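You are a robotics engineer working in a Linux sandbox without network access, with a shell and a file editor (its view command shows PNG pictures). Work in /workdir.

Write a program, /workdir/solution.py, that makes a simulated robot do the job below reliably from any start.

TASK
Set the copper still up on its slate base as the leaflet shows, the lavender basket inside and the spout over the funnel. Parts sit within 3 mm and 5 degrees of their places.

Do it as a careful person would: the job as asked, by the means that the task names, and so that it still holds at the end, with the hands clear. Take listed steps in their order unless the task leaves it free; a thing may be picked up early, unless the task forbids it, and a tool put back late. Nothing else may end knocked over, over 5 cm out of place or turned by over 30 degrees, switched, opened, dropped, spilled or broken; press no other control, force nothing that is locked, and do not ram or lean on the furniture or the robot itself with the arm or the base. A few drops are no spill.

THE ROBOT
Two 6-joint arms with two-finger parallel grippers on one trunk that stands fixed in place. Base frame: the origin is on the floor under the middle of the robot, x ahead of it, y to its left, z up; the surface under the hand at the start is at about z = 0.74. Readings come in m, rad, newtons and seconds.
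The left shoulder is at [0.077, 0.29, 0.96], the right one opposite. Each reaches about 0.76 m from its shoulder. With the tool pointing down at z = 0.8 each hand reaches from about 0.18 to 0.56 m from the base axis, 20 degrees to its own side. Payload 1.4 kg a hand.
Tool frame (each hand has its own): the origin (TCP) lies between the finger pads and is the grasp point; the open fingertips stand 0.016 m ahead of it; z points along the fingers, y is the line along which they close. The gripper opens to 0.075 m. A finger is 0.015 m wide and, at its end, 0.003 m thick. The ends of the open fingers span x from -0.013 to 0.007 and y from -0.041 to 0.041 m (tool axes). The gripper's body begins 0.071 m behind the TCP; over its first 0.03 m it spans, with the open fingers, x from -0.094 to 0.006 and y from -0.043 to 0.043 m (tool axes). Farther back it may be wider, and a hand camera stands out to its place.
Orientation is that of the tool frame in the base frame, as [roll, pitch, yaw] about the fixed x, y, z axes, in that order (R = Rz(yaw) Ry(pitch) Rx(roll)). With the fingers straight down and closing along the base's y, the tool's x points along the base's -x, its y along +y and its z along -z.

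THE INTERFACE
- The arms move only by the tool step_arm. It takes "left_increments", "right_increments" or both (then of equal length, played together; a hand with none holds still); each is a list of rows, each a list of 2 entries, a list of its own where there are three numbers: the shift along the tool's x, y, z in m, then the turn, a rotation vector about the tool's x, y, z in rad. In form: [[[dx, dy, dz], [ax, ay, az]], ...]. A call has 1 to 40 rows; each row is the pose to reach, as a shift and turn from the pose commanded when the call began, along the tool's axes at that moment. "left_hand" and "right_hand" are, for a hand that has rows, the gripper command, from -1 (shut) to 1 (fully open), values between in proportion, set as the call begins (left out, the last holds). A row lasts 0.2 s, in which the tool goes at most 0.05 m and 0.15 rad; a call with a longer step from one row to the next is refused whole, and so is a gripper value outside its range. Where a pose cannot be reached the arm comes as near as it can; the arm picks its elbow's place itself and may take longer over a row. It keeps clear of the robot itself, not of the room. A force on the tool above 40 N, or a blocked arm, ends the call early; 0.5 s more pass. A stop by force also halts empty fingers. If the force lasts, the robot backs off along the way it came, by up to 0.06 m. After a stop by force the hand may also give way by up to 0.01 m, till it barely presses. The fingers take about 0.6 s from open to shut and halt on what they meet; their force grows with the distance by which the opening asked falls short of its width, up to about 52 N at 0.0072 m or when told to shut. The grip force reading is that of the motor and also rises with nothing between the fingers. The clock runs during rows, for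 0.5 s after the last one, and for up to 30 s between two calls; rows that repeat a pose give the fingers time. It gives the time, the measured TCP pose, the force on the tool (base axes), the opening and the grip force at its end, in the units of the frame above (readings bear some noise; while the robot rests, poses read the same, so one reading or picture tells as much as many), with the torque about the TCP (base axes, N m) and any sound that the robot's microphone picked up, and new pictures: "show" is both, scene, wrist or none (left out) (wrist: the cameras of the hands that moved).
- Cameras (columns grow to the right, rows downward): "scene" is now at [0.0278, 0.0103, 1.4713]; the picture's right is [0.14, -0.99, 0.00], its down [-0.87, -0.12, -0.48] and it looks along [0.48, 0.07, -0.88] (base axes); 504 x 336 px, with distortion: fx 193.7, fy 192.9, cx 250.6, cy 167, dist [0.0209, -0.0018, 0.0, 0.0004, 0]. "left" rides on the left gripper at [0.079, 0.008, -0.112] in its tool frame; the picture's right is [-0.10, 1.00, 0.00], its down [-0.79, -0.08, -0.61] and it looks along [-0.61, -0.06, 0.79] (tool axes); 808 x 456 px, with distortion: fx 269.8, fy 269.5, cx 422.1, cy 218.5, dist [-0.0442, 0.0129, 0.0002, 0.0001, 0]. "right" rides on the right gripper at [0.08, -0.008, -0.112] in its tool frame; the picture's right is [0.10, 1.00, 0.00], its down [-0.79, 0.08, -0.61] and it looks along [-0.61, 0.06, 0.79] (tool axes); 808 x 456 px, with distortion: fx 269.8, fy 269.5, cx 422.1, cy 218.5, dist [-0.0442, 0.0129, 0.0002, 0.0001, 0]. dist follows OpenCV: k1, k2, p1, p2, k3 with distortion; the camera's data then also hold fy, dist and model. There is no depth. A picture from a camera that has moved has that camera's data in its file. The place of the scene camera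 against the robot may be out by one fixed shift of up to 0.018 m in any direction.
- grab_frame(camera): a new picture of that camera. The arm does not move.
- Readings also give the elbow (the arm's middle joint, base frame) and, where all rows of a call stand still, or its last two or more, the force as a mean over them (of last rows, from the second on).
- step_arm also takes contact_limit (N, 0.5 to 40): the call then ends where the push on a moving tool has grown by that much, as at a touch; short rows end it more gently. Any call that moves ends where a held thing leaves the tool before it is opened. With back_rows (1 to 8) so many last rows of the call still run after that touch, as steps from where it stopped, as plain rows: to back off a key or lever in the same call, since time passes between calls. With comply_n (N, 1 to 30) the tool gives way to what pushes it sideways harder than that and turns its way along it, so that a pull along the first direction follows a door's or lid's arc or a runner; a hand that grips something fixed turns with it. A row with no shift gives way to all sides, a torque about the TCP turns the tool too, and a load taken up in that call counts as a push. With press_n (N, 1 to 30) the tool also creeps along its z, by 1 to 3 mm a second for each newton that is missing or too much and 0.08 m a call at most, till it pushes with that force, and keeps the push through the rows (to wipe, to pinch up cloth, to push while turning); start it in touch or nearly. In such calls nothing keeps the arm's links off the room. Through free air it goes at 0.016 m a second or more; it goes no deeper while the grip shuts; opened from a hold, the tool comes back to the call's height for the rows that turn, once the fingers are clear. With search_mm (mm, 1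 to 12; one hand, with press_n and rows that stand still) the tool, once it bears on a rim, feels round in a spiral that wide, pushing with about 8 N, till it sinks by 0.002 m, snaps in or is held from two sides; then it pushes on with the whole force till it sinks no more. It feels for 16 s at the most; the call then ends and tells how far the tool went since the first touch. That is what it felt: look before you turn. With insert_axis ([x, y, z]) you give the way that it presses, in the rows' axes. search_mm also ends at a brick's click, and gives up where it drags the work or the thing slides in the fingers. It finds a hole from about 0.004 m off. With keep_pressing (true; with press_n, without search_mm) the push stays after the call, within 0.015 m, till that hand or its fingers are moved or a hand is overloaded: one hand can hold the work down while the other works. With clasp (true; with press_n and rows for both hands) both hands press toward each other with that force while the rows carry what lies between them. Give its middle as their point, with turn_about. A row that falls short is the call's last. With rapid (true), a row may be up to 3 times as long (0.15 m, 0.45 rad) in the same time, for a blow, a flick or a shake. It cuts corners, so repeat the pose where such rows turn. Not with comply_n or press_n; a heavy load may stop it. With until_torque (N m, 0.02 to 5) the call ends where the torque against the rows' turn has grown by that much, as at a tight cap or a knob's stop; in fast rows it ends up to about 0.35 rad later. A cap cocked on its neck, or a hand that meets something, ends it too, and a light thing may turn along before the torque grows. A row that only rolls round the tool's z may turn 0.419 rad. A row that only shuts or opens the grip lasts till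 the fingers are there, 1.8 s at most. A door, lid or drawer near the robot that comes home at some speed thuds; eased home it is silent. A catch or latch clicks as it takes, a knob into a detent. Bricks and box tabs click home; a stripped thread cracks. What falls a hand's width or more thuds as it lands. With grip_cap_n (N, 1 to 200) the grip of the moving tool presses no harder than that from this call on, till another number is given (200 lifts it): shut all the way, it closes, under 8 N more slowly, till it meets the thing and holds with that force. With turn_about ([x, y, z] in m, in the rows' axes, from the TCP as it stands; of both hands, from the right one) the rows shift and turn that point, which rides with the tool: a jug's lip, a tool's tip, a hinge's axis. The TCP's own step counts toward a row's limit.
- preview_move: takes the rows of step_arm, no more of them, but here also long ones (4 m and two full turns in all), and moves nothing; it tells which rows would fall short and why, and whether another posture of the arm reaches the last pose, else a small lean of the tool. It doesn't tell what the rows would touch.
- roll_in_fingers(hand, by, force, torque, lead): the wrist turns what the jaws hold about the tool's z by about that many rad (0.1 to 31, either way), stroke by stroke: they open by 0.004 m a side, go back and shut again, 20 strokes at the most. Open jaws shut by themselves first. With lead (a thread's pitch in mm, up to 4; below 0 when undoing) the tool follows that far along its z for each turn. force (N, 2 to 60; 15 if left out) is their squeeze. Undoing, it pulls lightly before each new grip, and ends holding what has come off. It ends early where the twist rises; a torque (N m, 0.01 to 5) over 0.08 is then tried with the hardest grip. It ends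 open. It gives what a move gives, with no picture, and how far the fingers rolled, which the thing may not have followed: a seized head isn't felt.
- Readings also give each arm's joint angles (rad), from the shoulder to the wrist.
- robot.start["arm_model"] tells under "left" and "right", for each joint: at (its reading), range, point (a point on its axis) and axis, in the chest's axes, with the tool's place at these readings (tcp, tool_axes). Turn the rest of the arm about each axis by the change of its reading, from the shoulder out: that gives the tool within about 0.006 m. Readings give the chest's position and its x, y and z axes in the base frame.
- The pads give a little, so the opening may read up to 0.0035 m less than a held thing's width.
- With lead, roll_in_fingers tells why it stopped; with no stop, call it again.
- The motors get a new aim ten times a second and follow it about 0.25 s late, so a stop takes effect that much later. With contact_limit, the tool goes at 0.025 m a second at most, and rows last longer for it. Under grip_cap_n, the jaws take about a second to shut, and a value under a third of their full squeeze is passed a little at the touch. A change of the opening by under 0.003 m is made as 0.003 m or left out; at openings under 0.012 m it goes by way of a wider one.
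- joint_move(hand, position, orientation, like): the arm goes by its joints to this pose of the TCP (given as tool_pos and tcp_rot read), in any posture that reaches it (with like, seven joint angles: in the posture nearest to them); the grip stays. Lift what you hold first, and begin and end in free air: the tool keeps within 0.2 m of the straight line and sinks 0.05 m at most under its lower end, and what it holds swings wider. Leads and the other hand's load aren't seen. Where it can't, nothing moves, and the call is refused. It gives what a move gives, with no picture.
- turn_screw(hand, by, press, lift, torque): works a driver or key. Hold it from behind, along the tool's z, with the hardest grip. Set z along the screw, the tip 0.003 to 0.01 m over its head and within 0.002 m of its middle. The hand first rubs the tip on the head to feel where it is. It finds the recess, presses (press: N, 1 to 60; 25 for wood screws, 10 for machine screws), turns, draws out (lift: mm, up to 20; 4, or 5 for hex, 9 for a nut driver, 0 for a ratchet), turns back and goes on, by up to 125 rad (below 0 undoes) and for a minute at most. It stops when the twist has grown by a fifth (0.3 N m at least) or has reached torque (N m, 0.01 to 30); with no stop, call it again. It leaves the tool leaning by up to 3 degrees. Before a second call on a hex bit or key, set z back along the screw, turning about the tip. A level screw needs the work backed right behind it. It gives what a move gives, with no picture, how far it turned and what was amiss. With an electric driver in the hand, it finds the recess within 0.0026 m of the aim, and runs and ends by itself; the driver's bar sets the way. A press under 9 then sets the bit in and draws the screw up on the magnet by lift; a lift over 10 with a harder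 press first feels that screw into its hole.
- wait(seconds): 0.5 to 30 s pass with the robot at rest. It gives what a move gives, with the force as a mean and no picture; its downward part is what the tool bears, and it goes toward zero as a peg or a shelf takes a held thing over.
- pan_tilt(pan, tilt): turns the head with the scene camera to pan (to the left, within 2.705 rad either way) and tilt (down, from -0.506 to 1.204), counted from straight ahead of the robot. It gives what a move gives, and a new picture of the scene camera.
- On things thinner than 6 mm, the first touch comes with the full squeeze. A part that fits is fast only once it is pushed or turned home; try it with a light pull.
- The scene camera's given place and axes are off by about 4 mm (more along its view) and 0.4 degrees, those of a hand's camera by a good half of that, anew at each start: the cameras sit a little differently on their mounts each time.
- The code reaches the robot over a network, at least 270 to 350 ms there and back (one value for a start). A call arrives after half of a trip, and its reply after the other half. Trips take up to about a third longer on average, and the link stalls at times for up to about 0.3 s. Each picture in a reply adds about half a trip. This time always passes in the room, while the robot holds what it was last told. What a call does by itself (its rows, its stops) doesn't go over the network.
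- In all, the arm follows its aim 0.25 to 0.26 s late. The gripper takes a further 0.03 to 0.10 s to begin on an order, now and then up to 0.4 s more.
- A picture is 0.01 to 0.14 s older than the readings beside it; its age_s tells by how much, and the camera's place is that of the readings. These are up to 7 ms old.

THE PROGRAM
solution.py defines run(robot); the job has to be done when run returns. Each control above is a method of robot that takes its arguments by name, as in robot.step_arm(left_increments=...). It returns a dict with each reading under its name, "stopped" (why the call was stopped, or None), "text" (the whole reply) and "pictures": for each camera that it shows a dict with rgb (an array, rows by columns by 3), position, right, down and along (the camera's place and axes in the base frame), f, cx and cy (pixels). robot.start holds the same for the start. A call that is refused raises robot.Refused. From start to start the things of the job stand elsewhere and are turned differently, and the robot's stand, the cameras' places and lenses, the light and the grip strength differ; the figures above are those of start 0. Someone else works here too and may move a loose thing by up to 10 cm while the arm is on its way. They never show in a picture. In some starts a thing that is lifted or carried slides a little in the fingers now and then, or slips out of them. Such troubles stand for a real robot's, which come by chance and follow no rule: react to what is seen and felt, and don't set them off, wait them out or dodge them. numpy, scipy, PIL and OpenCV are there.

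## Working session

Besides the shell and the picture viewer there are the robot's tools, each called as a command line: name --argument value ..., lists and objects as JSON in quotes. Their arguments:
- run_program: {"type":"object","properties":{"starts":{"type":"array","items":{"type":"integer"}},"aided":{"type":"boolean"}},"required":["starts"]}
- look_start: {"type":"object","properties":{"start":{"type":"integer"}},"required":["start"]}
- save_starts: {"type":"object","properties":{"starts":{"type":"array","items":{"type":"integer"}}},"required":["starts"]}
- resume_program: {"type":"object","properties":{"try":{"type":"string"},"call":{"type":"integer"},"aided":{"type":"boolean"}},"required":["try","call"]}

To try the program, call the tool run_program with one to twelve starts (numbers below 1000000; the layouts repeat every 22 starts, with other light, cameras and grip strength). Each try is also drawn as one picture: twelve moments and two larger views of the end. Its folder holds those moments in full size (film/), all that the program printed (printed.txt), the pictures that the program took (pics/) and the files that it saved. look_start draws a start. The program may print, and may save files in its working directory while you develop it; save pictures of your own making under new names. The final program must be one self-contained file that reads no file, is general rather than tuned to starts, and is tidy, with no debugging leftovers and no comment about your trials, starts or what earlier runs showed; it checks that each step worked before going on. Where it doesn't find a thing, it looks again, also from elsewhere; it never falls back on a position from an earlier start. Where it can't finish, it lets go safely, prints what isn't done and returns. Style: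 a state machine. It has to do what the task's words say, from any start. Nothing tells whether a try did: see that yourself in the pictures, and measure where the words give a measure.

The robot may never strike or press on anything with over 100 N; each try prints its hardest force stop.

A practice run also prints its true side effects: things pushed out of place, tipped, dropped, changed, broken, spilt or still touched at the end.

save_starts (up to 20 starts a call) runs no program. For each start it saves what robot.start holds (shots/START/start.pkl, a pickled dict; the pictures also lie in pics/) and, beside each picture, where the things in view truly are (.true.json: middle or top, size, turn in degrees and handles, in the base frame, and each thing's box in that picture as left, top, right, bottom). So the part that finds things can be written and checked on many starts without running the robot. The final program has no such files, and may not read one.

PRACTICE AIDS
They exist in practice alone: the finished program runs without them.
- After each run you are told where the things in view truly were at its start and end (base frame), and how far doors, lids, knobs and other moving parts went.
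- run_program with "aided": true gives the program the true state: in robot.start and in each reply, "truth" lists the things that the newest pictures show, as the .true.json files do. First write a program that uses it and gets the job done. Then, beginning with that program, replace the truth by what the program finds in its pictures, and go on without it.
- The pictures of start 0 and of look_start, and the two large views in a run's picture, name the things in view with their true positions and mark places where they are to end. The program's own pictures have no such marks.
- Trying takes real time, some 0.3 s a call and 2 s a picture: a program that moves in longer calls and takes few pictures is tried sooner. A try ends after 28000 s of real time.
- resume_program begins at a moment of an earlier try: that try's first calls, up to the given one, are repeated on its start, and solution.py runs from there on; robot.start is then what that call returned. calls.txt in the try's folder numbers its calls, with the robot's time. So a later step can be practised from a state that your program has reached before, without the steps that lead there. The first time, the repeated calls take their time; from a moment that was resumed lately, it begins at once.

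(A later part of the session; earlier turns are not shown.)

```bash
cd /workdir && cat src/50*
```

```text
# ---------------------------------------------------------------- finding things

TONES = {  # brightness, redness and blueness against the table: their means and spreads
    "copper": ((-0.7, 0.46, -0.32), (0.7, 0.15, 0.27)), "brass": ((-0.65, 0.19, -0.6), (0.7, 0.11, 0.24)),
    "iron": ((-1.4, 0, 0.1), (0.42, 0.12, 0.17)), "slate": ((-0.52, -0.1, 0.16), (0.28, 0.055, 0.075)),
    "glass": ((-0.42, -0.29, 0.42), (0.35, 0.14, 0.15)), "lavender": ((-0.5, 0.13, 0.66), (0.4, 0.09, 0.18)),
    "white": ((-0.25, -0.03, 0.14), (0.6, 0.06, 0.065)), "navy": ((-0.6, -0.07, 0.3), (0.5, 0.09, 0.12)),
    "oak": ((-0.3, 0.13, -0.17), (0.45, 0.055, 0.075)), "paper": ((-0.5, -0.1, 0.2), (0.5, 0.08, 0.09)),
    "table": ((-0.15, 0.01, 0.0), (0.45, 0.05, 0.055))}
TONED_LIKE = {"steel": "white", "cork": "oak"}
FIXTURES = ("base", "block")
ROUND = ("burner", "boiler", "basket", "dome", "flask", "funnel", "thermometer")
NEARLY_ROUND = ("wide stand", "tall stand", "pot")
LARGE = ("block", "boiler", "pot", "dome", "wide stand", "tall stand", "burner", "basket", "flask")
SMALL = ("pipe", "thermometer", "funnel")
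LONG = ("block", "pipe", "thermometer")
TABLE_AREA = ((0.1, -0.58), (0.88, 0.74))


def likeness(tones, stuff):
    mean, spread = np.float32(TONES[TONED_LIKE.get(stuff, stuff)])
    return np.exp(-0.5 * np.square((tones - mean) / spread) @ np.ones(3, np.float32))


def lying(mesh, R, height=TABLE_Z):
    """The mesh turned by R, its centre over the origin and its lowest point at a height."""
    return pose(R, (*-(R @ mesh.centre)[:2], height - (mesh.corners @ R[2]).min()))


@functools.cache
def resting_rolls(name):
    """The rolls about its x axis at which a thing can rest on the table, the likeliest first."""
    if name in FIXTURES:
        return [0.0]
    if name == "pipe":
        return [91 * DEG, -91 * DEG]
    mesh, rolls = MESHES[name], np.arange(181 if name == "funnel" else 150) * DEG
    height = -((mesh.corners - mesh.mass_centre)[:, 1:] @ (np.sin(rolls), np.cos(rolls))).min(0)
    stable = rolls[(height == ndimage.minimum_filter1d(height, 11)) & (rolls != 149 * DEG)]
    stable = list(stable) + [-roll for roll in stable if name == "pot" and roll > 0]
    return sorted(stable, key=abs)[name == "thermometer":]


def likely_rolls(name):
    """The resting rolls, and those of the pipe when it leans on something."""
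    return resting_rolls(name) + [roll * DEG for roll in (0, 60, -60, 30, -30) if name == "pipe"]


def levelled(name, M):
    """The same pose; a round part that leans is spun so that its x axis is level."""
    if name in ROUND and np.hypot(*M[2, :2]) > 0.05:
        return M @ pose(rot_z(heading(M[2, :2]) - np.pi / 2))
    return M


class Volume:
    """For each stuff and each point of a grid over the table: the share of the views that show it there."""

    CELL, LEVEL, LEVELS = 4 * MM, 9 * MM, 11
    LOW_CLUTTER = 0.085

    def __init__(self, views=(), obstacles=()):
        (x0, y0), (x1, y1) = TABLE_AREA
        self.origin = np.array([x0, y0, TABLE_Z + 3 * MM])
        self.shape = (self.LEVELS, int((x1 - x0) / self.CELL), int((y1 - y0) / self.CELL))
        level, row, column = np.indices(self.shape).reshape(3, -1)
        self.points = np.float32(self.origin + np.column_stack([row * self.CELL, column * self.CELL, level * self.LEVEL]))
        self.coarse = np.ravel_multi_index((level - level % 2, row - row % 2, column - column % 2), self.shape)
        self.places = self.points[:self.shape[1] * self.shape[2], :2]
        self.sums = {stuff: np.zeros(self.shape, np.float32) for stuff in TONES}
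        self.total = np.full(self.shape, 0.3, np.float32)
        self.on_table, self.barred = np.ones(self.shape[1:], bool), np.zeros(self.shape[1:], bool)
        for view in views:
            self.add(view, obstacles)

    def add(self, view, obstacles):
        uv, seen = map(np.concatenate, zip(*map(view.sees, np.array_split(self.points, 24))))
        tested = seen & (self.coarse == np.arange(len(seen)))
        tested[tested] = ~in_sight(view.eye, self.points[tested], obstacles)
        seen = np.flatnonzero(seen & ~tested[self.coarse])
        weight = np.minimum(0.3 ** 2 / np.square(self.points[seen] - np.float32(view.eye)).sum(1), 1)
        tones = view.tones(uv[seen])
        self.total.ravel()[seen] += weight
        for stuff, sums in self.sums.items():
            sums.ravel()[seen] += weight * likeness(tones, stuff)

    def share(self, stuff):
        return self.sums[stuff] / self.total

    def table_edges(self):
        """The x of the table's near edge and the y of its right edge."""
        bare, (xs, ys) = self.share("table")[0], self.places.T.reshape((2,) + self.shape[1:])
        xs, ys = xs[:, 0], ys[0]
        near = xs[np.argmax(np.percentile(bare[:, (ys > -0.15) & (ys < 0.5)], 70, axis=1) > 0.5)]
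        along = np.percentile(bare[(xs > near + 0.01) & (xs < near + 0.45)], 80, axis=0)
        step = ndimage.gaussian_filter1d(along, 1.5, order=1) * (ndimage.minimum_filter1d(along, 9) < 0.55)
        beyond = np.maximum.accumulate(ndimage.uniform_filter1d(along, 7)) < 0.65
        return near, ys[np.argmax(step * ndimage.maximum_filter1d(beyond, 9))]

    def keep_to_table(self, near, right):
        self.on_table = (self.places > (near - 15 * MM, right - 15 * MM)).all(1).reshape(self.shape[1:])

    def footprint(self, mesh, M, margin=8 * MM):
        near = np.flatnonzero(np.linalg.norm(self.places - apply(M, mesh.centre)[:2], axis=1) < mesh.radius)
        free = np.ones(self.shape[1:], bool)
        free.ravel()[near] = np.isnan(mesh.tops(M, self.places[near])[0])
        return (ndimage.distance_transform_edt(free) * self.CELL <= margin) & ~free.all()

    def large_things(self, world):
        """The cells under large things other than the known ones."""
        covered = (self.share("table")[0] < 0.25) & self.on_table
        for thing in world.things.values():
            if thing.pose is not None:
                covered &= ~self.footprint(thing.mesh, thing.pose, (20 if thing.name in SMALL else 8) * MM)
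        return ndimage.binary_opening(covered, np.ones((15, 15)))

    def clutter(self, covered):
        """The heights of large things that are no parts: sheets at the back lean away, the rest are low."""
        labels, rows = ndimage.label(covered)[0], np.arange(self.shape[1])[:, None]
        behind = covered & np.isin(labels, labels[-12:])
        front = ndimage.median_filter(np.where(behind.any(0), behind.argmax(0), len(rows)), 45)
        paper = (self.share("paper")[0] * ((rows >= front) & (rows < front + 15))).sum(0) / 15
        front = np.where(ndimage.grey_closing(paper, 25) > 0.2, front, len(rows))
        depth = np.maximum(rows + 1 - ndimage.minimum_filter1d(front, 3), 0) * self.CELL
        return np.maximum(np.minimum(1.9 * depth, 0.28), self.LOW_CLUTTER * (covered & ~behind))

    def probes(self, mesh, M):
        """Points in a thing's faces and on the table beside it, each with a stuff to look for and a weight."""
        random = np.random.default_rng(0)
        shown = mesh.area * np.clip(mesh.normal @ M[2, :3] + 0.8, 0, 1)
        face = random.choice(len(shown), 1500, p=shown / shown.sum())
        mix = random.dirichlet(np.ones(4) / 2, len(face))
        points = apply(M, np.einsum("nk,nkd->nd", mix, mesh.quads[face]) - 1.5 * MM * mesh.normal[face])
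        stuff = np.array([TONED_LIKE.get(s, s) for s in mesh.stuff[face]])
        usable = (points[:, 2] < self.origin[2] + self.LEVELS * self.LEVEL) & np.isin(stuff, list(TONES))
        kinds, counts = np.unique(stuff[usable], return_counts=True)
        bearing = random.uniform(0, 2 * np.pi, len(points))
        beside = (points[:, :2] + 16 * MM * np.column_stack([np.cos(bearing), np.sin(bearing)]))[usable]
        beside = beside[np.isnan(mesh.tops(M, beside)[0]) & (cKDTree(points[:, :2]).query(beside)[0] > 7 * MM)]
        probes = []
        for kind, weight in zip(kinds, counts ** 0.7 / (counts ** 0.7).sum()):
            inner = points[usable & (stuff == kind)][:int(80 * weight) + 3]
            outer = random.permutation(beside)[:int(40 * weight) + 3]
            for sought, within, without in ((kind, 1.0, -0.6), ("table", -0.5, 0.4)):
                probes += [(p[:2], p[2], sought, within * weight / len(inner)) for p in inner]
                probes += [(p, TABLE_Z, sought, without * weight / len(outer)) for p in outer]
        return probes

    def peaks(self, mesh, M, yaws, count):
        """The places where a thing, resting as M and turned to one of the yaws, best matches the colours."""
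        probes = self.probes(mesh, M)
        pad = int(max(np.linalg.norm(probe[0]) for probe in probes) / self.CELL) + 2
        shares = {stuff: np.where(self.barred, np.float32(0.5 * (stuff == "table")), self.share(stuff))
                  for stuff in {probe[2] for probe in probes}}
        padded = {stuff: np.pad(share, ((0, 0), (pad, pad), (pad, pad)), "edge") for stuff, share in shares.items()}
        scores = np.repeat(np.float32((self.on_table & ~self.barred) - 1.0)[None], len(yaws), 0)
        for score, yaw in zip(scores, yaws):
            R = rot_z(yaw)[:2, :2] / self.CELL
            for xy, z, stuff, weight in probes:
                i, j = np.round(R @ xy).astype(int) + pad
                level = min(max(round((z - self.origin[2]) / self.LEVEL), 0), self.LEVELS - 1)
                score += np.float32(weight) * padded[stuff][level, i:i + self.shape[1], j:j + self.shape[2]]
        found = []
        for _ in range(count):
            k, i, j = np.unravel_index(scores.argmax(), scores.shape)
            found.append((scores[k, i, j], pose(rot_z(yaws[k]), (*self.origin[:2] + (i * self.CELL, j * self.CELL), 0)) @ M))
            scores[np.abs(wrap(yaws - yaws[k])) < 35 * DEG, max(i - 4, 0):i + 5, max(j - 4, 0):j + 5] = -1
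        return found


def candidates(volume, name, rolls, heights=(TABLE_Z,)):
    """Likely poses of a thing: the best of each way of resting first, then the others."""
    mesh, found = MESHES[name], []
    for roll, height in itertools.product(rolls, heights):
        standing = abs(np.sin(roll)) < 0.01
        span = 1 if standing and name in ROUND + ("pot",) else 90 if standing and "stand" in name else 360
        yaws = np.arange(0, span, 6 if mesh.radius > 0.08 else 15) * DEG
        peaks = volume.peaks(mesh, lying(mesh, rot_x(roll), height), yaws, 6)
        found += [(score - 0.04 * rank, M) for rank, (score, M) in enumerate(peaks)]
    yield from [M for _, M in sorted(found, key=lambda entry: -entry[0])][:16]


def racked(world, name):
    """The poses in which a small part may stand in the holes of the oak block."""
    block = world.things["block"].pose
    if block is None or name not in SMALL:
        return []
    if name == "pipe":
        return [block @ shift(HOLES[0] * MM - 0.14, 0, 0.045)]
    return [block @ shift(x * MM, 0, 0.006) for x in HOLES]


def askew(name, seat):
    """The poses of a part on its seat: straight, and caught on the rim to each side."""
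    tilt = min(np.arctan2(SEATS[name].depth, MESHES[name].radius), 25 * DEG)
    lean = shift(z=SEATS[name].depth / 2) @ pose(rot_y(tilt))
    return [seat] + [seat @ pose(rot_z(yaw)) @ lean @ pose(rot_z(-yaw)) for yaw in np.arange(6) * np.pi / 3]


def best_views(world, views, name, M, count):
    """The views that show most of a thing, and from nearest by."""
    corners, obstacles = MESHES[name].corners, world.obstacles(but=name)
    points, worth = apply(M, corners[::len(corners) // 40 + 1]), []
    for view in views:
        seen = in_sight(view.eye, points[view.sees(points)[1]], obstacles).sum() / len(points)
        worth.append(seen ** 2 / np.linalg.norm(view.eye - points.mean(0)))
    return [views[k] for k in np.argsort(worth)[::-1][:count] if worth[k] > 0.1]


def colour_match(world, views, name):
    """How well the pixels just within a thing's rim have the tones of its stuffs."""
    values = []
    for view in views:
        outline = world.outline(view, name)
        tones = view.tones(outline.uv - 1.7 * outline.normal)
        for stuff in set(outline.stuff) & (set(TONES) | set(TONED_LIKE)):
            values += list(likeness(tones[outline.rim & (outline.stuff == stuff)], stuff))
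    return np.mean(values) if values else 0.0


def best_spin(world, views, name, spins=np.arange(-30, 31, 1.5) * DEG):
    """The turn about its axis that best puts a nearly round thing's legs or spout on edges, and whether it stands out."""
    if name not in NEARLY_ROUND:
        return 0.0, False
    thing, merits = world.things[name], np.zeros(len(spins))
    for k, view in itertools.product(range(len(spins)), views):
        outline = world.outline(view, name, world.in_room(thing, view) @ pose(rot_z(spins[k])))
        if len(outline.only(~outline.round)):
            within, beside = (likeness(view.tones(outline.uv + step * outline.normal), outline.stuff[0]) for step in (-1.5, 2))
            merits[k] += (1 / (1 + (view.distance_to_edge(outline.uv, outline.normal) / 1.5) ** 2) - 0.4 + within - beside).sum()
    spin = spins[merits.argmax()]
    return spin, merits.max() > merits[np.abs(spins - spin) > 4 * DEG].max(initial=0) + 5


def settle(world, name, slack=3 * MM, topple=4 * DEG):
    """Sets a thing down at its fitted pose, firmly if it rests on the table in one of its usual ways."""
    mesh, M = MESHES[name], levelled(name, world.things[name].pose)
    low = apply(M, mesh.corners)[:, 2].min() - TABLE_Z
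    for roll in resting_rolls(name):
        if name in FIXTURES or (angle_between(M[2, :3], rot_x(roll)[2]) < topple and abs(low) < 3 * MM):
            M = shift(*apply(M, mesh.centre)[:2]) @ lying(mesh, rot_z(heading(M[:3, 0])) @ rot_x(roll))
            tip = (0.1 if abs(np.sin(roll)) < 0.01 else 0.7) * DEG
            return world.put(name, M, [slack, slack, 0.3 * MM, tip, tip, 10 * DEG], about=mesh.centre)
    world.put(name, M, [slack] * 3 + [10 * DEG] * 3, about=mesh.centre)


def end_for_end(name, M):
    """The pose of a long thing that covers the same place the other way round."""
    axis, point = ((0.142, 0, 0.99), np.array([73, 0, 15.5]) * MM) if name == "pipe" else (M[2, :3], MESHES[name].centre)
    return M @ shift(*point) @ pose(turn(np.pi * unit(np.array(axis)))) @ shift(*-point)


def locate(world, views, name, poses):
    """Tries poses for a thing against the views, and keeps the best one if it is good enough."""
    def attempt(M):
        chosen = best_views(world, views, name, M, 5)
        if not chosen:
            return 0.0, M
        world.put(name, M, spread, about=mesh.centre)
        world.fit(chosen, [name], (3, 2), search=True)
        share, count = world.support(chosen, name)
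        result = share * min(1, count / 40) + 0.5 * colour_match(world, chosen, name), world.things[name].pose
        world.restore(before)
        return result

    mesh, before, best = MESHES[name], world.snapshot(), (0.0, np.eye(4))
    spread = [5 * MM, 5 * MM, 0.3 * MM, 0.1 * DEG, 0.1 * DEG, 4 * DEG] if name in FIXTURES else \
        [3.5 * MM, 3.5 * MM, 3 * MM, 6 * DEG, 6 * DEG, (4 if mesh.radius > 0.08 else 12) * DEG]
    for tried, M in enumerate(poses):
        best = max(best, attempt(M), key=lambda entry: entry[0])
        if best[0] > 1.0 and tried >= 2 or best[0] > 1.15:
            break
    for _ in range(2):
        if 0.5 < best[0] < 1.15:
            others = [best[1], end_for_end(name, best[1])][:1 + (name in LONG)]
            best = max(best, *map(attempt, others), key=lambda entry: entry[0])
    if best[0] < (0.72 if name in FIXTURES else 0.8):
        return False
    world.things[name].pose, world.things[name].holder = best[1], None
    chosen = best_views(world, views, name, best[1], 8)
    if name in NEARLY_ROUND:
        spin, _ = best_spin(world, chosen[:6], name, np.arange(0, 360 if name == "pot" else 90, 3) * DEG)
        world.things[name].pose = best[1] @ pose(rot_z(spin))
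    settle(world, name)
    world.fit(chosen, [name], (3, 2, 1.5))
    return True


def locate_base(world, views):
    """Finds the base in pictures of arms that are not yet calibrated, and calibrates them on it."""
    before, best = world.snapshot(), (0.0, None)
    for M in candidates(Volume(views), "base", [0.0]):
        for M in (M, M @ pose(rot_z(np.pi))):
            world.put("base", M, [10 * MM, 10 * MM, 0.3 * MM, 0.1 * DEG, 0.1 * DEG, 3.5 * DEG])
            chosen = best_views(world, views, "base", M, 4)
            merit = sum(align(world, view, ["base"], 0.7) for view in chosen) / 4
            if merit > best[0]:
                best = merit, world.snapshot(), chosen
            world.restore(before)
        if best[0] > 0.8:
            break
    if best[0] < 0.4:
        return False
    world.restore(best[1])
    left = [view for view in best_views(world, views, "base", world.things["base"].pose, len(views)) if view not in best[2]]
    for _ in range(2):
        left = [view for view in left if not align(world, view, ["base"], 0.7)]
    return True


def fit_afresh(world, views):
    """One fit of both arms and all known things to all views, free of the order in which they were found."""
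    names = world.known()
    world.covariance = linalg.block_diag(world.first_covariance, *(np.diag(Calibration.PLAY ** 2) for _ in world.views))
    for name in names:
        settle(world, name, 0.2)
    moved = [arm.values - arm.USUAL for arm in world.arms.values()] + [np.zeros(6 * len(MESHES))] + [v.play for v in world.views]
    world.fit(views, names, (3, 2, 2, 1.5), fingers=True, moved=np.concatenate(moved))


def align(world, view, names, least):
    """Fits one view to known things. Gives the share of their rims on edges, or 0 and no change below the least."""
    before = world.snapshot()
    world.fit([view], names, search=True)
    shares, counts = np.transpose([world.support([view], name) for name in names])
    share = shares @ counts / max(counts.sum(), 40)
    if share < least:
        world.restore(before)
    return share if share >= least else 0.0


def misfits(world, view, name):
    """Whether a view shows that a thing is not as estimated; of the pot, its turn counts too."""
    share, count = world.support([view], name)
    spin, plain = best_spin(world, [view], name) if name == "pot" and count >= 30 else (0.0, False)
    return count >= 30 and (share < 0.5 or plain and abs(spin) > 3.5 * DEG)


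def gone(world, view, name):
    """Whether a good part of a thing should show, and does not even by its colour."""
    return world.support([view], name)[1] >= 50 and colour_match(world, [view], name) < 0.4


def refit(world, views, name):
    """Fits one thing by itself, with ever more slack while it fits poorly. Tells whether it was found."""
    thing, before = world.things[name], world.snapshot()
    best, looseness = (-1.0,), np.repeat([2.2 * MM, 4 * DEG], 3)
    if thing.holder is None and apply(thing.pose, thing.mesh.corners)[:, 2].min() < TABLE_Z + 3 * MM:
        looseness[2:5] /= 10
    for slack in (0, 1, 2.5):
        world.restore(before)
        if slack:
            world.put(name, thing.pose, slack * looseness, thing.holder, thing.mesh.centre)
        world.fit(views, [name], search=True)
        spin, plain = best_spin(world, views, name)
        if plain and abs(spin) > 2 * DEG:
            spread = [0.7 * MM] * 3 + [0.7 * DEG, 0.7 * DEG, 2 * DEG]
            world.put(name, thing.pose @ pose(rot_z(spin)), spread, thing.holder, thing.mesh.centre)
            world.fit(views, [name], (2, 1.5))
        share, count = world.support(views, name)
        if count < 30 and not slack:
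            return True
        merit = share * min(1, count / 30) - 0.14 * (slack > 0)
        if merit > best[0]:
            best = merit, world.snapshot()
        if best[0] > 0.75:
            break
    found = best[0] > 0.48
    world.restore(best[1] if found else before)
    return found
```

```bash
cd /workdir && cat src/80*
```

```text
# ---------------------------------------------------------------- the job

SURVEY = {  # x, y, z of the tool, then yaw, pitch and roll in degrees
    "left": ((0.25, 0.45, 1.0, 10, 0, 5), (0.32, 0.28, 0.94, 20, -15, 0), (0.26, 0.04, 0.96, 35, -10, 30),
             (0.33, 0.08, 0.97, -30, 0, 0), (0.5, 0.07, 0.98, -25, 50, 100), (0.47, 0.22, 0.95, 50, 15, 65),
             (0.48, 0.31, 0.95, -85, -5, 30), (0.47, 0.45, 0.96, 20, 12, 0)),
    "right": ((0.28, -0.32, 1.0, 0, 0, 0), (0.29, -0.24, 0.95, 80, 20, 80), (0.32, -0.18, 0.93, -40, -25, -25),
              (0.26, -0.08, 0.97, 45, -5, 40), (0.46, -0.08, 0.94, 15, 10, 15), (0.46, -0.12, 0.95, 45, 55, -95),
              (0.44, -0.28, 0.95, 85, -15, -25), (0.51, -0.31, 0.94, -10, 10, -30))}
ANY_WAY, ASIDE = ("seat", "table", "air"), ("table",)
POINTING = ("pot", "pipe")


class Job:
    """The state machine. Each state is a method that gives the next one."""

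    MOST_SETBACKS, MOST_LOOKS = 10, 14
    NEAR_ENOUGH, TRUE_ENOUGH = 2.2 * MM, 3.2 * DEG

    def __init__(self, robot):
        self.world = World()
        self.things = self.world.things
        self.room = Room(self.world)
        self.planner = Planner(self.world, self.room)
        self.arms = {hand: Arm(robot, self.room, hand) for hand in HANDS}
        self.agenda = None
        self.setbacks = collections.Counter()
        self.missing, self.carries = {}, 0
        self.move = self.aim = self.last_view = None

    def run(self):
        state = self.survey
        while state is not None:
            state = self.enter(state)

    def enter(self, state):
        try:
            return state()
        except Trouble as trouble:
            print(f"{self.name}: {trouble}")
            self.setbacks[self.name] += 1
            if state in (self.approach, self.grasp, self.lift, self.carry, self.lower, self.set_down) and not self.missing:
                self.planner.mishaps[self.arm.hand].append(self.aim)
                self.world.jolt(self.things, 1 * MM)
            return self.recover if self.setbacks[self.name] <= self.MOST_SETBACKS else self.give_up

    @property
    def name(self):
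        return self.agenda[0][0] if self.agenda else "the still"

    @property
    def part(self):
        return self.things[self.name]

    @property
    def arm(self):
        return self.arms[self.move.hand]

    @property
    def giver(self):
        """The hand that holds the part still for the other one, or None."""
        return self.world.steady and self.world.steady.hand

    # ------------------------------------------------------------ seeing

    def observe(self, arm, earlier=(), retake=True, slack=1.0):
        """Fits an arm's new picture, and notes the things that are not where they were thought to be.

        A picture that doesn't fit is taken again; if several things seem off, with more slack for the arm.
        """
        world = self.world
        view = self.last_view = world.admit(arm.view(), earlier, slack)
        world.age()
        before, doubtful = world.snapshot(), {self.name} & set(world.known())
        for _ in range(2):
            world.restore(before)
            sure = [name for name in world.known() if name not in doubtful]
            world.fit([view], sure, fingers=arm.held() is None, search=True)
            wrong = {name for name in sure if self.things[name].holder is None and misfits(world, view, name)}
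            doubtful |= wrong
            if not wrong:
                break
        if retake and doubtful - {self.name} and not self.missing:
            world.restore(before)
            arm.stay(picture=True)
            return self.observe(arm, earlier, False, 3.5 if len(doubtful - {self.name}) > 1 else 1.0)
        for name in sorted(doubtful, key=lambda name: (name != self.name, name)):
            if name != self.name and self.missing:
                break  # what is missing may stand in front of it
            if not refit(world, [view], name) and (name == self.name or gone(world, view, name)):
                self.missing[name] = world.in_room(self.things[name])[:3, 3]
        for each in world.views:
            each.calibration.play = each.play.copy()
        for each in self.arms.values():
            each.refresh()
        return view

    def look_at(self, places, weights, earlier=(), across=np.zeros(3)):
        """Takes a picture of some weighted places, from elsewhere than the earlier views."""
        options = []
        for arm in self.arms.values():
            if arm.hand != self.giver:
                with self.room.arms_parked([other(arm.hand)] if self.giver is None else []):
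                    worth, tool = self.planner.lookout(arm.hand, places, weights, arm.gap, arm.load(), earlier, across)
                options.append((worth * (0.3 if arm.held() is not None else 1.0 if arm.parked() else 1.4), arm, tool))
        _, arm, tool = max(options, key=lambda option: option[0])
        if self.giver is None:
            self.arms[other(arm.hand)].park()
        arm.travel(tool, picture=True)
        return self.observe(arm, earlier)

    def examine(self, names, earlier=()):
        """Takes another picture of some known parts; of one that points somewhere, not from its side."""
        places = np.vstack([apply(self.world.in_room(self.things[name]), landmarks(name)) for name in names])
        across = self.world.in_room(self.things[names[0]])[:3, 1] * (names[0] in POINTING)
        return self.look_at(places, np.ones(len(places)), earlier, across)

    def measure(self, name):
        """Fits a part that should be in its seat afresh, to pictures from two sides."""
        views = [self.examine([name], [self.last_view])]
        views.append(self.examine([name], views))
        self.suppose_seated(name, self.things[name].pose, 2 * MM)
        self.missing.pop(name, None)
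        if not refit(self.world, views, name):
            self.missing[name] = self.things[name].centre()

    def find_spout(self):
        """Looks at the seated pot till a picture shows where its spout points."""
        views = []
        while len(views) < 4 and not self.missing and not best_spin(self.world, views[-1:], "pot")[1]:
            views.append(self.examine(["pot"], views))

    def suppose_seated(self, name, M, spread):
        """Takes a part to stand upright at the height of its seat, between the pose M and its place."""
        tip, place = (2.5 if name == "funnel" else 0.5) * DEG, self.place(name)[:3, 3]
        seated = pose(rot_z(heading(M[:3, 0])), (*(M[:2, 3] + place[:2]) / 2, place[2]))
        self.world.put(name, seated, [spread, spread, 0.5 * MM, tip, tip, 1.5 * DEG])

    def find(self, name, volume, views, rolls, heights=(TABLE_Z,), guesses=()):
        poses = itertools.chain(guesses, racked(self.world, name), candidates(volume, name, rolls, heights))
        if locate(self.world, views, name, poses):
            self.missing.pop(name, None)
        return name not in self.missing

    def find_all(self, names, volume, views):
        for name in names:
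            rolls = likely_rolls(name) if name in SMALL else [0.0]
            self.missing[name] = None
            if not self.find(name, volume, views, rolls):
                self.missing[name] = apply(next(candidates(volume, name, rolls)), MESHES[name].centre)
            elif name not in ("block", "pipe"):
                volume.barred |= volume.footprint(MESHES[name], self.things[name].pose)

    def map_table(self, views):
        """Finds the table's edges, the large parts, then the small ones between them, and what else stands there."""
        fit_afresh(self.world, views)
        views = [view for view in views if not misfits(self.world, view, "base")]
        volume = Volume(views)
        self.room.near_edge, self.room.right_edge = volume.table_edges()
        volume.keep_to_table(self.room.near_edge, self.room.right_edge)
        volume.barred |= volume.footprint(MESHES["base"], self.things["base"].pose)
        self.find_all(LARGE, volume, views)
        between = Volume(views, self.world.obstacles())
        between.on_table = volume.on_table
        between.barred = ndimage.binary_dilation(volume.large_things(self.world), iterations=2)
        self.find_all(SMALL, between, views)
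        fit_afresh(self.world, views)
        self.room.set_clutter(volume.clutter(volume.large_things(self.world)))
        for arm in self.arms.values():
            arm.refresh()

    def seek(self, name):
        """Looks for a thing round its last place, then wherever the table has not yet been seen well."""
        thing, views, last, volume = self.things[name], [], self.missing[name], Volume()
        guesses = [] if thing.pose is None else [thing.pose]
        thing.pose = thing.holder = None
        volume.keep_to_table(self.room.near_edge, self.room.right_edge)
        volume.barred = self.room.heights > Volume.LOW_CLUTTER
        places = np.vstack([self.room.open_places(), last])
        doubt = np.exp(-np.linalg.norm((places - last)[:, :2], axis=1) / 0.06) + 0.01
        at_seat = name in SEATS and np.linalg.norm((self.place(name)[:3, 3] - last)[:2]) < 0.1
        doubt[-1] += 8 * at_seat
        guesses += askew(name, self.place(name)) if at_seat else []
        for _ in range(self.MOST_LOOKS):
            with self.room.wary_of(self.missing, [(thing.mesh, M) for M in guesses]):
                view = self.look_at(places, doubt, views)
            views.append(view)
            volume.add(view, self.world.obstacles(view))
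            doubt *= 1 - 0.75 * np.sqrt(sharpness(view.camera, places)) * in_sight(view.eye, places, self.world.obstacles(view))
            heights = TABLE_Z, TABLE_Z + 18 * MM
            if len(views) % 2 == 0 and self.find(name, volume, views, likely_rolls(name), heights, guesses * (len(views) < 5)):
                self.room.set_clutter(self.room.heights * (volume.barred | ~volume.footprint(thing.mesh, thing.pose, 25 * MM)))
                return
        raise Trouble(f"the {name} is nowhere to be seen")

    def seek_missing(self):
        while self.missing:
            self.seek(next(iter(self.missing)))

    # ------------------------------------------------------------ places

    def place(self, name):
        return self.things["base"].pose @ SEATS[name].pose

    def mouth(self, name):
        """The point in a part's upper opening to aim at: its middle, shifted a little to where it should be."""
        middle = apply(self.things[name].pose, MESHES[name].corners[:, 2].max() * Z)[:2]
        way = self.place(name)[:2, 3] - middle
        return middle + unit(way) * min(np.linalg.norm(way), 0.7 * MM)

    def seat_for(self, goal):
        """The part's place, shifted to suit what carries it, and with the goal's turn if that is free."""
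        ideal, support = self.place(self.name), SEATS[self.name].support
        R = ideal[:3, :3] @ rot_z(nearest_like_spin(self.name, heading(goal[:3, 0]) - heading(ideal[:3, 0])))
        if support == "base":
            return pose(R, ideal[:3, 3])
        spot = self.mouth(support)
        if self.name == "pipe":
            far = self.mouth("pot")
            R = rot_z(heading(far - spot))
            spot = (spot + far) / 2 - 0.07 * R[:2, 0]
        return pose(R, (*spot, ideal[2, 3]))

    def sits_right(self, name, grace=0.0):
        thing = self.things[name]
        if thing.pose is None or thing.holder is not None or name in self.missing:
            return False
        off = inverse(self.place(name)) @ thing.pose
        yaw = heading(off[:3, 0])
        angle = max(angle_between(off[:3, 2], Z), abs(wrap(yaw - nearest_like_spin(name, yaw))))
        middle = thing.mesh.centre * (name == "pipe", 0, 1)
        miss = (apply(off, middle) - middle) * ((0.6, 0.6, 1) if SEATS[name].support == "base" else 1)  # a ring holds these
        return np.linalg.norm(miss) < self.NEAR_ENOUGH * (1 + grace) and angle < self.TRUE_ENOUGH * (1 + grace)

    def done(self):
        return [name for name in SEATS if self.agenda is not None and (name, ANY_WAY) not in self.agenda]

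    def disturbed(self):
        """The parts that were seated and no longer seem to be."""
        return [name for name in self.done() if not self.sits_right(name, 0.25 + 0.12 * self.setbacks[name])]

    def headroom(self, M, least):
        """The rise, from a least one on, at which the part at a pose is free of all around it."""
        for rise in least + np.arange(0, 60, 5) * MM:
            points = apply(shift(z=rise) @ M, self.part.mesh.spheres[:, :3])
            if self.room.distances(points, 0, [self.name]).min() > 11 * MM:
                return rise
        return least

    def farthest_back(self, arm, tool, gap):
        """The pose straight back from a grasp that gives the best overview, if the arm can get there."""
        distances = STANDOFF + np.arange(-1, 7) * 12 * MM
        stops = tool @ pose(p=-np.outer(distances, Z))
        margin, clearance = arm.calibration.solve(stops)[1], self.room.clearances(arm.hand, stops, gap, [self.name])[:, 1:].min(1)
        free = np.where(distances > STANDOFF, (margin > 0.06) & (clearance > 8 * MM), margin > 0)
        return stops[max(np.cumprod(free).sum() - 1, 0)]

    # ------------------------------------------------------------ states

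    def survey(self):
        """Pictures the table from both hands, calibrates the arms and finds everything."""
        views = []
        for arm in self.arms.values():
            arm.swing(PARK[arm.hand])
        for aside in (0.0, 0.03):
            for arm in self.arms.values():
                for x, y, z, *angles in SURVEY[arm.hand]:
                    with contextlib.suppress(Trouble):
                        arm.swing(pose(pointing_down(*np.radians(angles)), (x - aside, y + aside, z)), picture=True)
                        views.append(self.world.admit(arm.view(), views))
                arm.swing(PARK[arm.hand])
            if locate_base(self.world, views):
                self.map_table(views)
                return self.take_stock
        raise Trouble("the slate base is nowhere to be seen")

    def take_stock(self):
        """Finds what the survey missed, and notes the parts that have to be brought out before the still is built."""
        self.seek_missing()
        self.agenda = [(name, ANY_WAY) for name in SEATS]
        for name in SEATS:
            self.things[name].pose = levelled(name, self.things[name].pose)
            step = self.planner.time_to_fetch(name)
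            if step is not None:
                self.agenda.insert(self.agenda.index((step, ANY_WAY)), (name, ASIDE))
        return self.plan

    def plan(self):
        """Chooses the next move."""
        self.seek_missing()
        if self.giver is None and self.disturbed():
            return self.go_back
        if not self.agenda:
            return self.inspect
        ways = self.agenda[0][1] if self.giver is None else ANY_WAY[:2]
        if ways == ANY_WAY and self.sits_right(self.name):
            self.agenda.pop(0)
            return self.plan
        self.part.pose = levelled(self.name, self.part.pose)
        self.move = self.planner.choose(self.name, self.place(self.name), ways, self.giver)
        if self.move is not None:
            return self.approach
        if ways == ASIDE and not self.sits_right(self.name, 3):
            self.agenda.pop(0)
            return self.plan
        self.examine([self.name])
        raise Trouble("no grasp is within reach")

    def approach(self):
        """Comes up to the part in two stages, with a picture at each."""
        arm, grasp, planned = self.arm, self.move.grasp, self.part.pose
        self.aim = planned @ grasp["tool"]
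        if self.giver is None:
            self.arms[other(arm.hand)].park()
        arm.travel(self.farthest_back(arm, self.aim, grasp["gap"]), grasp["gap"], picture=True)
        for near in (False, True):
            if near:
                arm.line(self.part.pose @ grasp["tool"] @ back(STANDOFF), 18 * MM, rest=2, picture=True)
            self.observe(arm)
            corners = self.part.mesh.corners
            moved = np.linalg.norm(apply(self.part.pose, corners) - apply(planned, corners), axis=1).max()
            if self.missing or moved > 7 * MM:
                raise Trouble("things are not as they were")
        return self.grasp

    def grasp(self):
        arm, grasp = self.arm, self.move.grasp
        goal = self.part.pose @ grasp["tool"]
        arm.line(goal, start=goal @ back(STANDOFF - 6 * MM))
        if np.linalg.norm(arm.miss(goal, FINGERTIP)) < 7 * MM:
            arm.home_in(goal, 1.0 * MM, FINGERTIP, 2)
        if np.linalg.norm(arm.miss(goal, FINGERTIP)) > 3.5 * MM:
            depth = (FINGERTIP - apply(inverse(arm.tool) @ self.part.pose, grasp["point"]))[2]
            if depth < 0.5 * MM or np.linalg.norm(arm.miss(goal, FINGERTIP)) > 7 * MM:
                raise Trouble("the fingers met something")
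            arm.relax()
        arm.grip(0.0)
        if not self.gripping(grasp["width"]):
            raise Trouble(f"the fingers shut to {arm.gap / MM:.0f} mm")
        M = inverse(arm.tool) @ self.part.pose
        M[1, 3] -= apply(M, grasp["point"])[1]
        self.world.put(self.name, M, np.r_[np.array([1, 0.6, 1]) * MM, np.array([1.5, 2.5, 1.5]) * DEG], arm.hand, grasp["point"])
        arm.refresh()
        self.carries = 0
        return self.lift

    def gripping(self, width):
        return max(width - 4.5 * MM, 1.5 * MM) < self.arm.gap < width + 3.5 * MM

    def lift(self):
        """Frees the part: from the other hand, or straight up from where it stood."""
        arm = self.arm
        if self.giver is not None:
            giver, self.world.steady = self.arms[self.giver], None
            giver.grip(giver.gap + 18 * MM)
            giver.line(giver.tool @ back(STANDOFF))
            giver.park()
        else:
            arm.line(shift(z=self.headroom(self.world.in_room(self.part), 28 * MM)) @ arm.tool)
        return self.carry

    def carry(self):
        """Brings the part over its goal and looks at both."""
        arm = self.arm
        self.carries += 1
        for _ in range(3):
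            if not self.gripping(self.move.grasp["width"]):
                raise Trouble("the part has left the fingers")
            grasp = self.move.grasp.copy()
            grasp["tool"] = inverse(self.part.pose)
            move = self.planner.outlet(arm.hand, self.name, grasp, self.move.goal, self.move.onto)
            if move is None:
                raise Trouble("the part can't be set down as it is held")
            self.move, self.aim = move, move.goal @ grasp["tool"]
            rise = {"seat": self.headroom(move.goal, SEATS[self.name].depth + 12 * MM), "table": 22 * MM, "air": 0}[move.onto]
            arm.travel(shift(z=rise) @ self.aim, picture=True)
            self.observe(arm)
            if self.missing:
                raise Trouble("things are not as they were")
            slid = offset(*(M @ shift(*grasp["point"]) for M in (inverse(grasp["tool"]), self.part.pose)))
            if np.linalg.norm(slid[3:]) < 6 * DEG:
                break
        turn_unseen = self.name in POINTING and not best_spin(self.world, [self.last_view], self.name)[1]
        if self.move.onto == "seat" and (turn_unseen or self.carries > 1 or np.linalg.norm(slid[:3]) > 4 * MM):
            return self.sight
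        return self.offer if self.move.onto == "air" else self.lower

    def sight(self):
        """Has the other hand look at the held part too, since one picture leaves its pose in doubt."""
        self.world.steady = self.last_view
        with contextlib.suppress(Trouble):
            self.examine([self.name], [self.last_view])
        self.world.steady = None
        self.arms[other(self.move.hand)].park()
        if self.missing:
            raise Trouble("things are not as they were")
        return self.lower

    def offer(self):
        """Holds the part still for the other hand."""
        self.world.steady = self.last_view
        self.world.put(self.name, self.world.in_room(self.part), np.repeat([1.5 * MM, 1 * DEG], 3), about=self.move.grasp["point"])
        self.arm.refresh()
        return self.plan

    def landing(self):
        """The tool's pose with the part at its goal, and the places in the tool frame at which the part comes to rest."""
        goal = self.seat_for(self.move.goal) if self.move.onto == "seat" else self.move.goal
        feet = np.array([(0, 0, 0), (0.14, 0, -0.025)])[:1 + (self.name == "pipe")]
        return goal @ inverse(self.part.pose), apply(self.part.pose, feet)

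    def lower(self):
        """Lets the part straight down in stages, each of which makes up for the last one's miss."""
        arm, (tool, feet) = self.arm, self.landing()
        depth, tolerance = (SEATS[self.name].depth, 0.9 * MM) if self.move.onto == "seat" else (0, 2 * MM)
        arm.line(shift(z=depth + 7 * MM) @ tool, start=shift(z=max(arm.miss(tool, feet)[0, 2], 0)) @ tool)
        for height in np.linspace(depth + 4 * MM, 3 * MM, int(depth / (7 * MM)) + 2):
            stage = shift(z=height) @ tool
            arm.line(stage, 6 * MM)
            if height < depth and arm.miss(stage, feet)[:, 2].min() > 4 * MM:
                raise Trouble("it is caught on the rim of its seat")
            arm.home_in(stage, tolerance, feet, 4 if height > depth else 1)
        return self.centre if self.move.onto == "seat" else self.set_down

    def centre(self):
        """Looks at the part just over its seat, and brings it to the middle."""
        self.arm.stay(picture=True)
        self.observe(self.arm)
        if self.missing:
            raise Trouble("things are not as they were")
        tool, feet = self.landing()
        self.arm.home_in(shift(z=2.5 * MM) @ tool, 0.6 * MM, feet, 3)
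        return self.set_down

    def set_down(self):
        arm, (tool, feet) = self.arm, self.landing()
        for aim in (0.4 * MM, -3 * MM):  # a harder push would also shift the part sideways
            arm.line(shift(z=aim) @ tool, 6 * MM, free=False)
            height = arm.miss(tool, feet)[:, 2].mean()
            if height < 3 * MM:
                break
        if self.move.onto == "seat" and height > min(0.6 * SEATS[self.name].depth, 7 * MM):
            raise Trouble(f"it stays {height / MM:.0f} mm above its seat")
        return self.release

    def release(self):
        arm, gap, M = self.arm, self.move.grasp["gap"], self.world.in_room(self.part)
        arm.grip(gap)
        arm.relax()
        if self.move.onto == "seat":
            self.suppose_seated(self.name, M, 1.1 * MM)
            self.world.jolt([name for name in self.done() if SEATS[name].cover == self.name], 0.6 * MM)
        else:
            self.part.pose, self.part.holder = M, None
            settle(self.world, self.name, 4 * MM, 25 * DEG)
        arm.refresh()
        arm.line(self.farthest_back(arm, arm.tool, gap), 14 * MM, rest=2, picture=True)
        self.observe(arm)
        return self.check

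    def check(self):
        """Goes on if the part sits in its place, or lies where it was to wait."""
        if self.move.onto == "seat":
            grace = 0.12 * self.setbacks[self.name]
            if self.name == "pot":
                self.find_spout()
            if not self.sits_right(self.name, grace) and set(self.missing) <= {self.name}:
                self.measure(self.name)
            if not self.sits_right(self.name, grace):
                raise Trouble("it does not sit in its place")
        if self.move.onto == "seat" or self.agenda[0][1] == ASIDE:
            self.agenda.pop(0)
        else:
            self.setbacks[self.name] += 1
        return self.plan

    def go_back(self):
        """Looks again at a disturbed part, and if it is off, has all that covers it taken off and put on again."""
        chain = self.disturbed()[:1]
        self.measure(chain[0])
        if chain[0] not in self.disturbed() or self.missing:
            return self.plan
        while SEATS[chain[-1]].cover in self.done():
            chain.append(SEATS[chain[-1]].cover)
        self.agenda[:0] = [(name, ASIDE) for name in chain[:0:-1] if self.sits_right(name, 4)] + [(name, ANY_WAY) for name in chain]
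        self.setbacks[chain[0]] += 1
        raise Trouble(f"the {chain[0]} has left its place")

    def recover(self):
        """Gets the hands free and the picture of things right again after a setback."""
        if self.agenda is None:
            return self.give_up if self.room.heights is None else self.take_stock
        arm = self.arm if self.move is not None else None
        if arm is not None and arm.held() is not None:
            if self.gripping(self.move.grasp["width"]):
                arm.relax()
                arm.line(shift(z=self.headroom(self.world.in_room(self.part), 0)) @ arm.tool)
                self.missing.pop(self.name, None)
                self.seek_missing()
                if self.carries >= 2:
                    self.move = self.move._replace(goal=None, onto="table")
                return self.carry
            self.missing[self.name] = apply(self.world.in_room(self.part), self.part.mesh.centre)
            self.part.pose = self.part.holder = None
            arm.refresh()
        if arm is not None and arm.hand != self.giver:
            arm.relax()
            arm.grip(self.move.grasp["gap"])
            if self.room.clearances(arm.hand, arm.tool[None], arm.gap).min() < 12 * MM:
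                arm.line(arm.tool @ back(STANDOFF), rest=2, picture=True)
                self.observe(arm)
        return self.plan

    def inspect(self):
        """Looks the finished still over, and takes the hands away."""
        self.world.jolt(SEATS, 0.5 * MM)
        for names in (["boiler", "dome", "thermometer"], ["pot", "funnel", "flask"]):
            self.examine(names, [self.last_view])
            if self.missing or self.disturbed():
                return self.plan
        for arm in self.arms.values():
            arm.park()
        print("The still is set up.")
        return None

    def give_up(self):
        """Sets down what is in the hand, takes the hands away and tells what is left."""
        for arm in self.arms.values():
            with contextlib.suppress(Trouble):
                if arm.held() is not None:
                    self.missing.clear()
                    self.move = self.move._replace(goal=None, onto="table")
                    for state in (self.carry, self.lower, self.set_down):
                        state()
            with contextlib.suppress(Trouble):
                if arm.held() is not None or arm.hand == self.giver:
                    arm.grip(FULL_GAP)
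                    arm.line(arm.tool @ back(STANDOFF))
                arm.park()
        print("Not done: " + ", ".join(name for name in SEATS if name not in self.done() or name in self.disturbed()))


def landmarks(name):
    """The points of a part that a picture should show; of the pot, its spout."""
    centres = MESHES[name].spheres[:, :3]
    return centres[centres[:, 0] > 50 * MM] if name == "pot" else centres[::4]


def nearest_like_spin(name, yaw):
    """Of the turns about its axis that leave a part the same, the nearest to a yaw."""
    period = np.pi / 2 if "stand" in name else 2 * np.pi
    return yaw if name in ROUND else period * np.round(yaw / period)


def run(robot):
    Job(robot).run()
```

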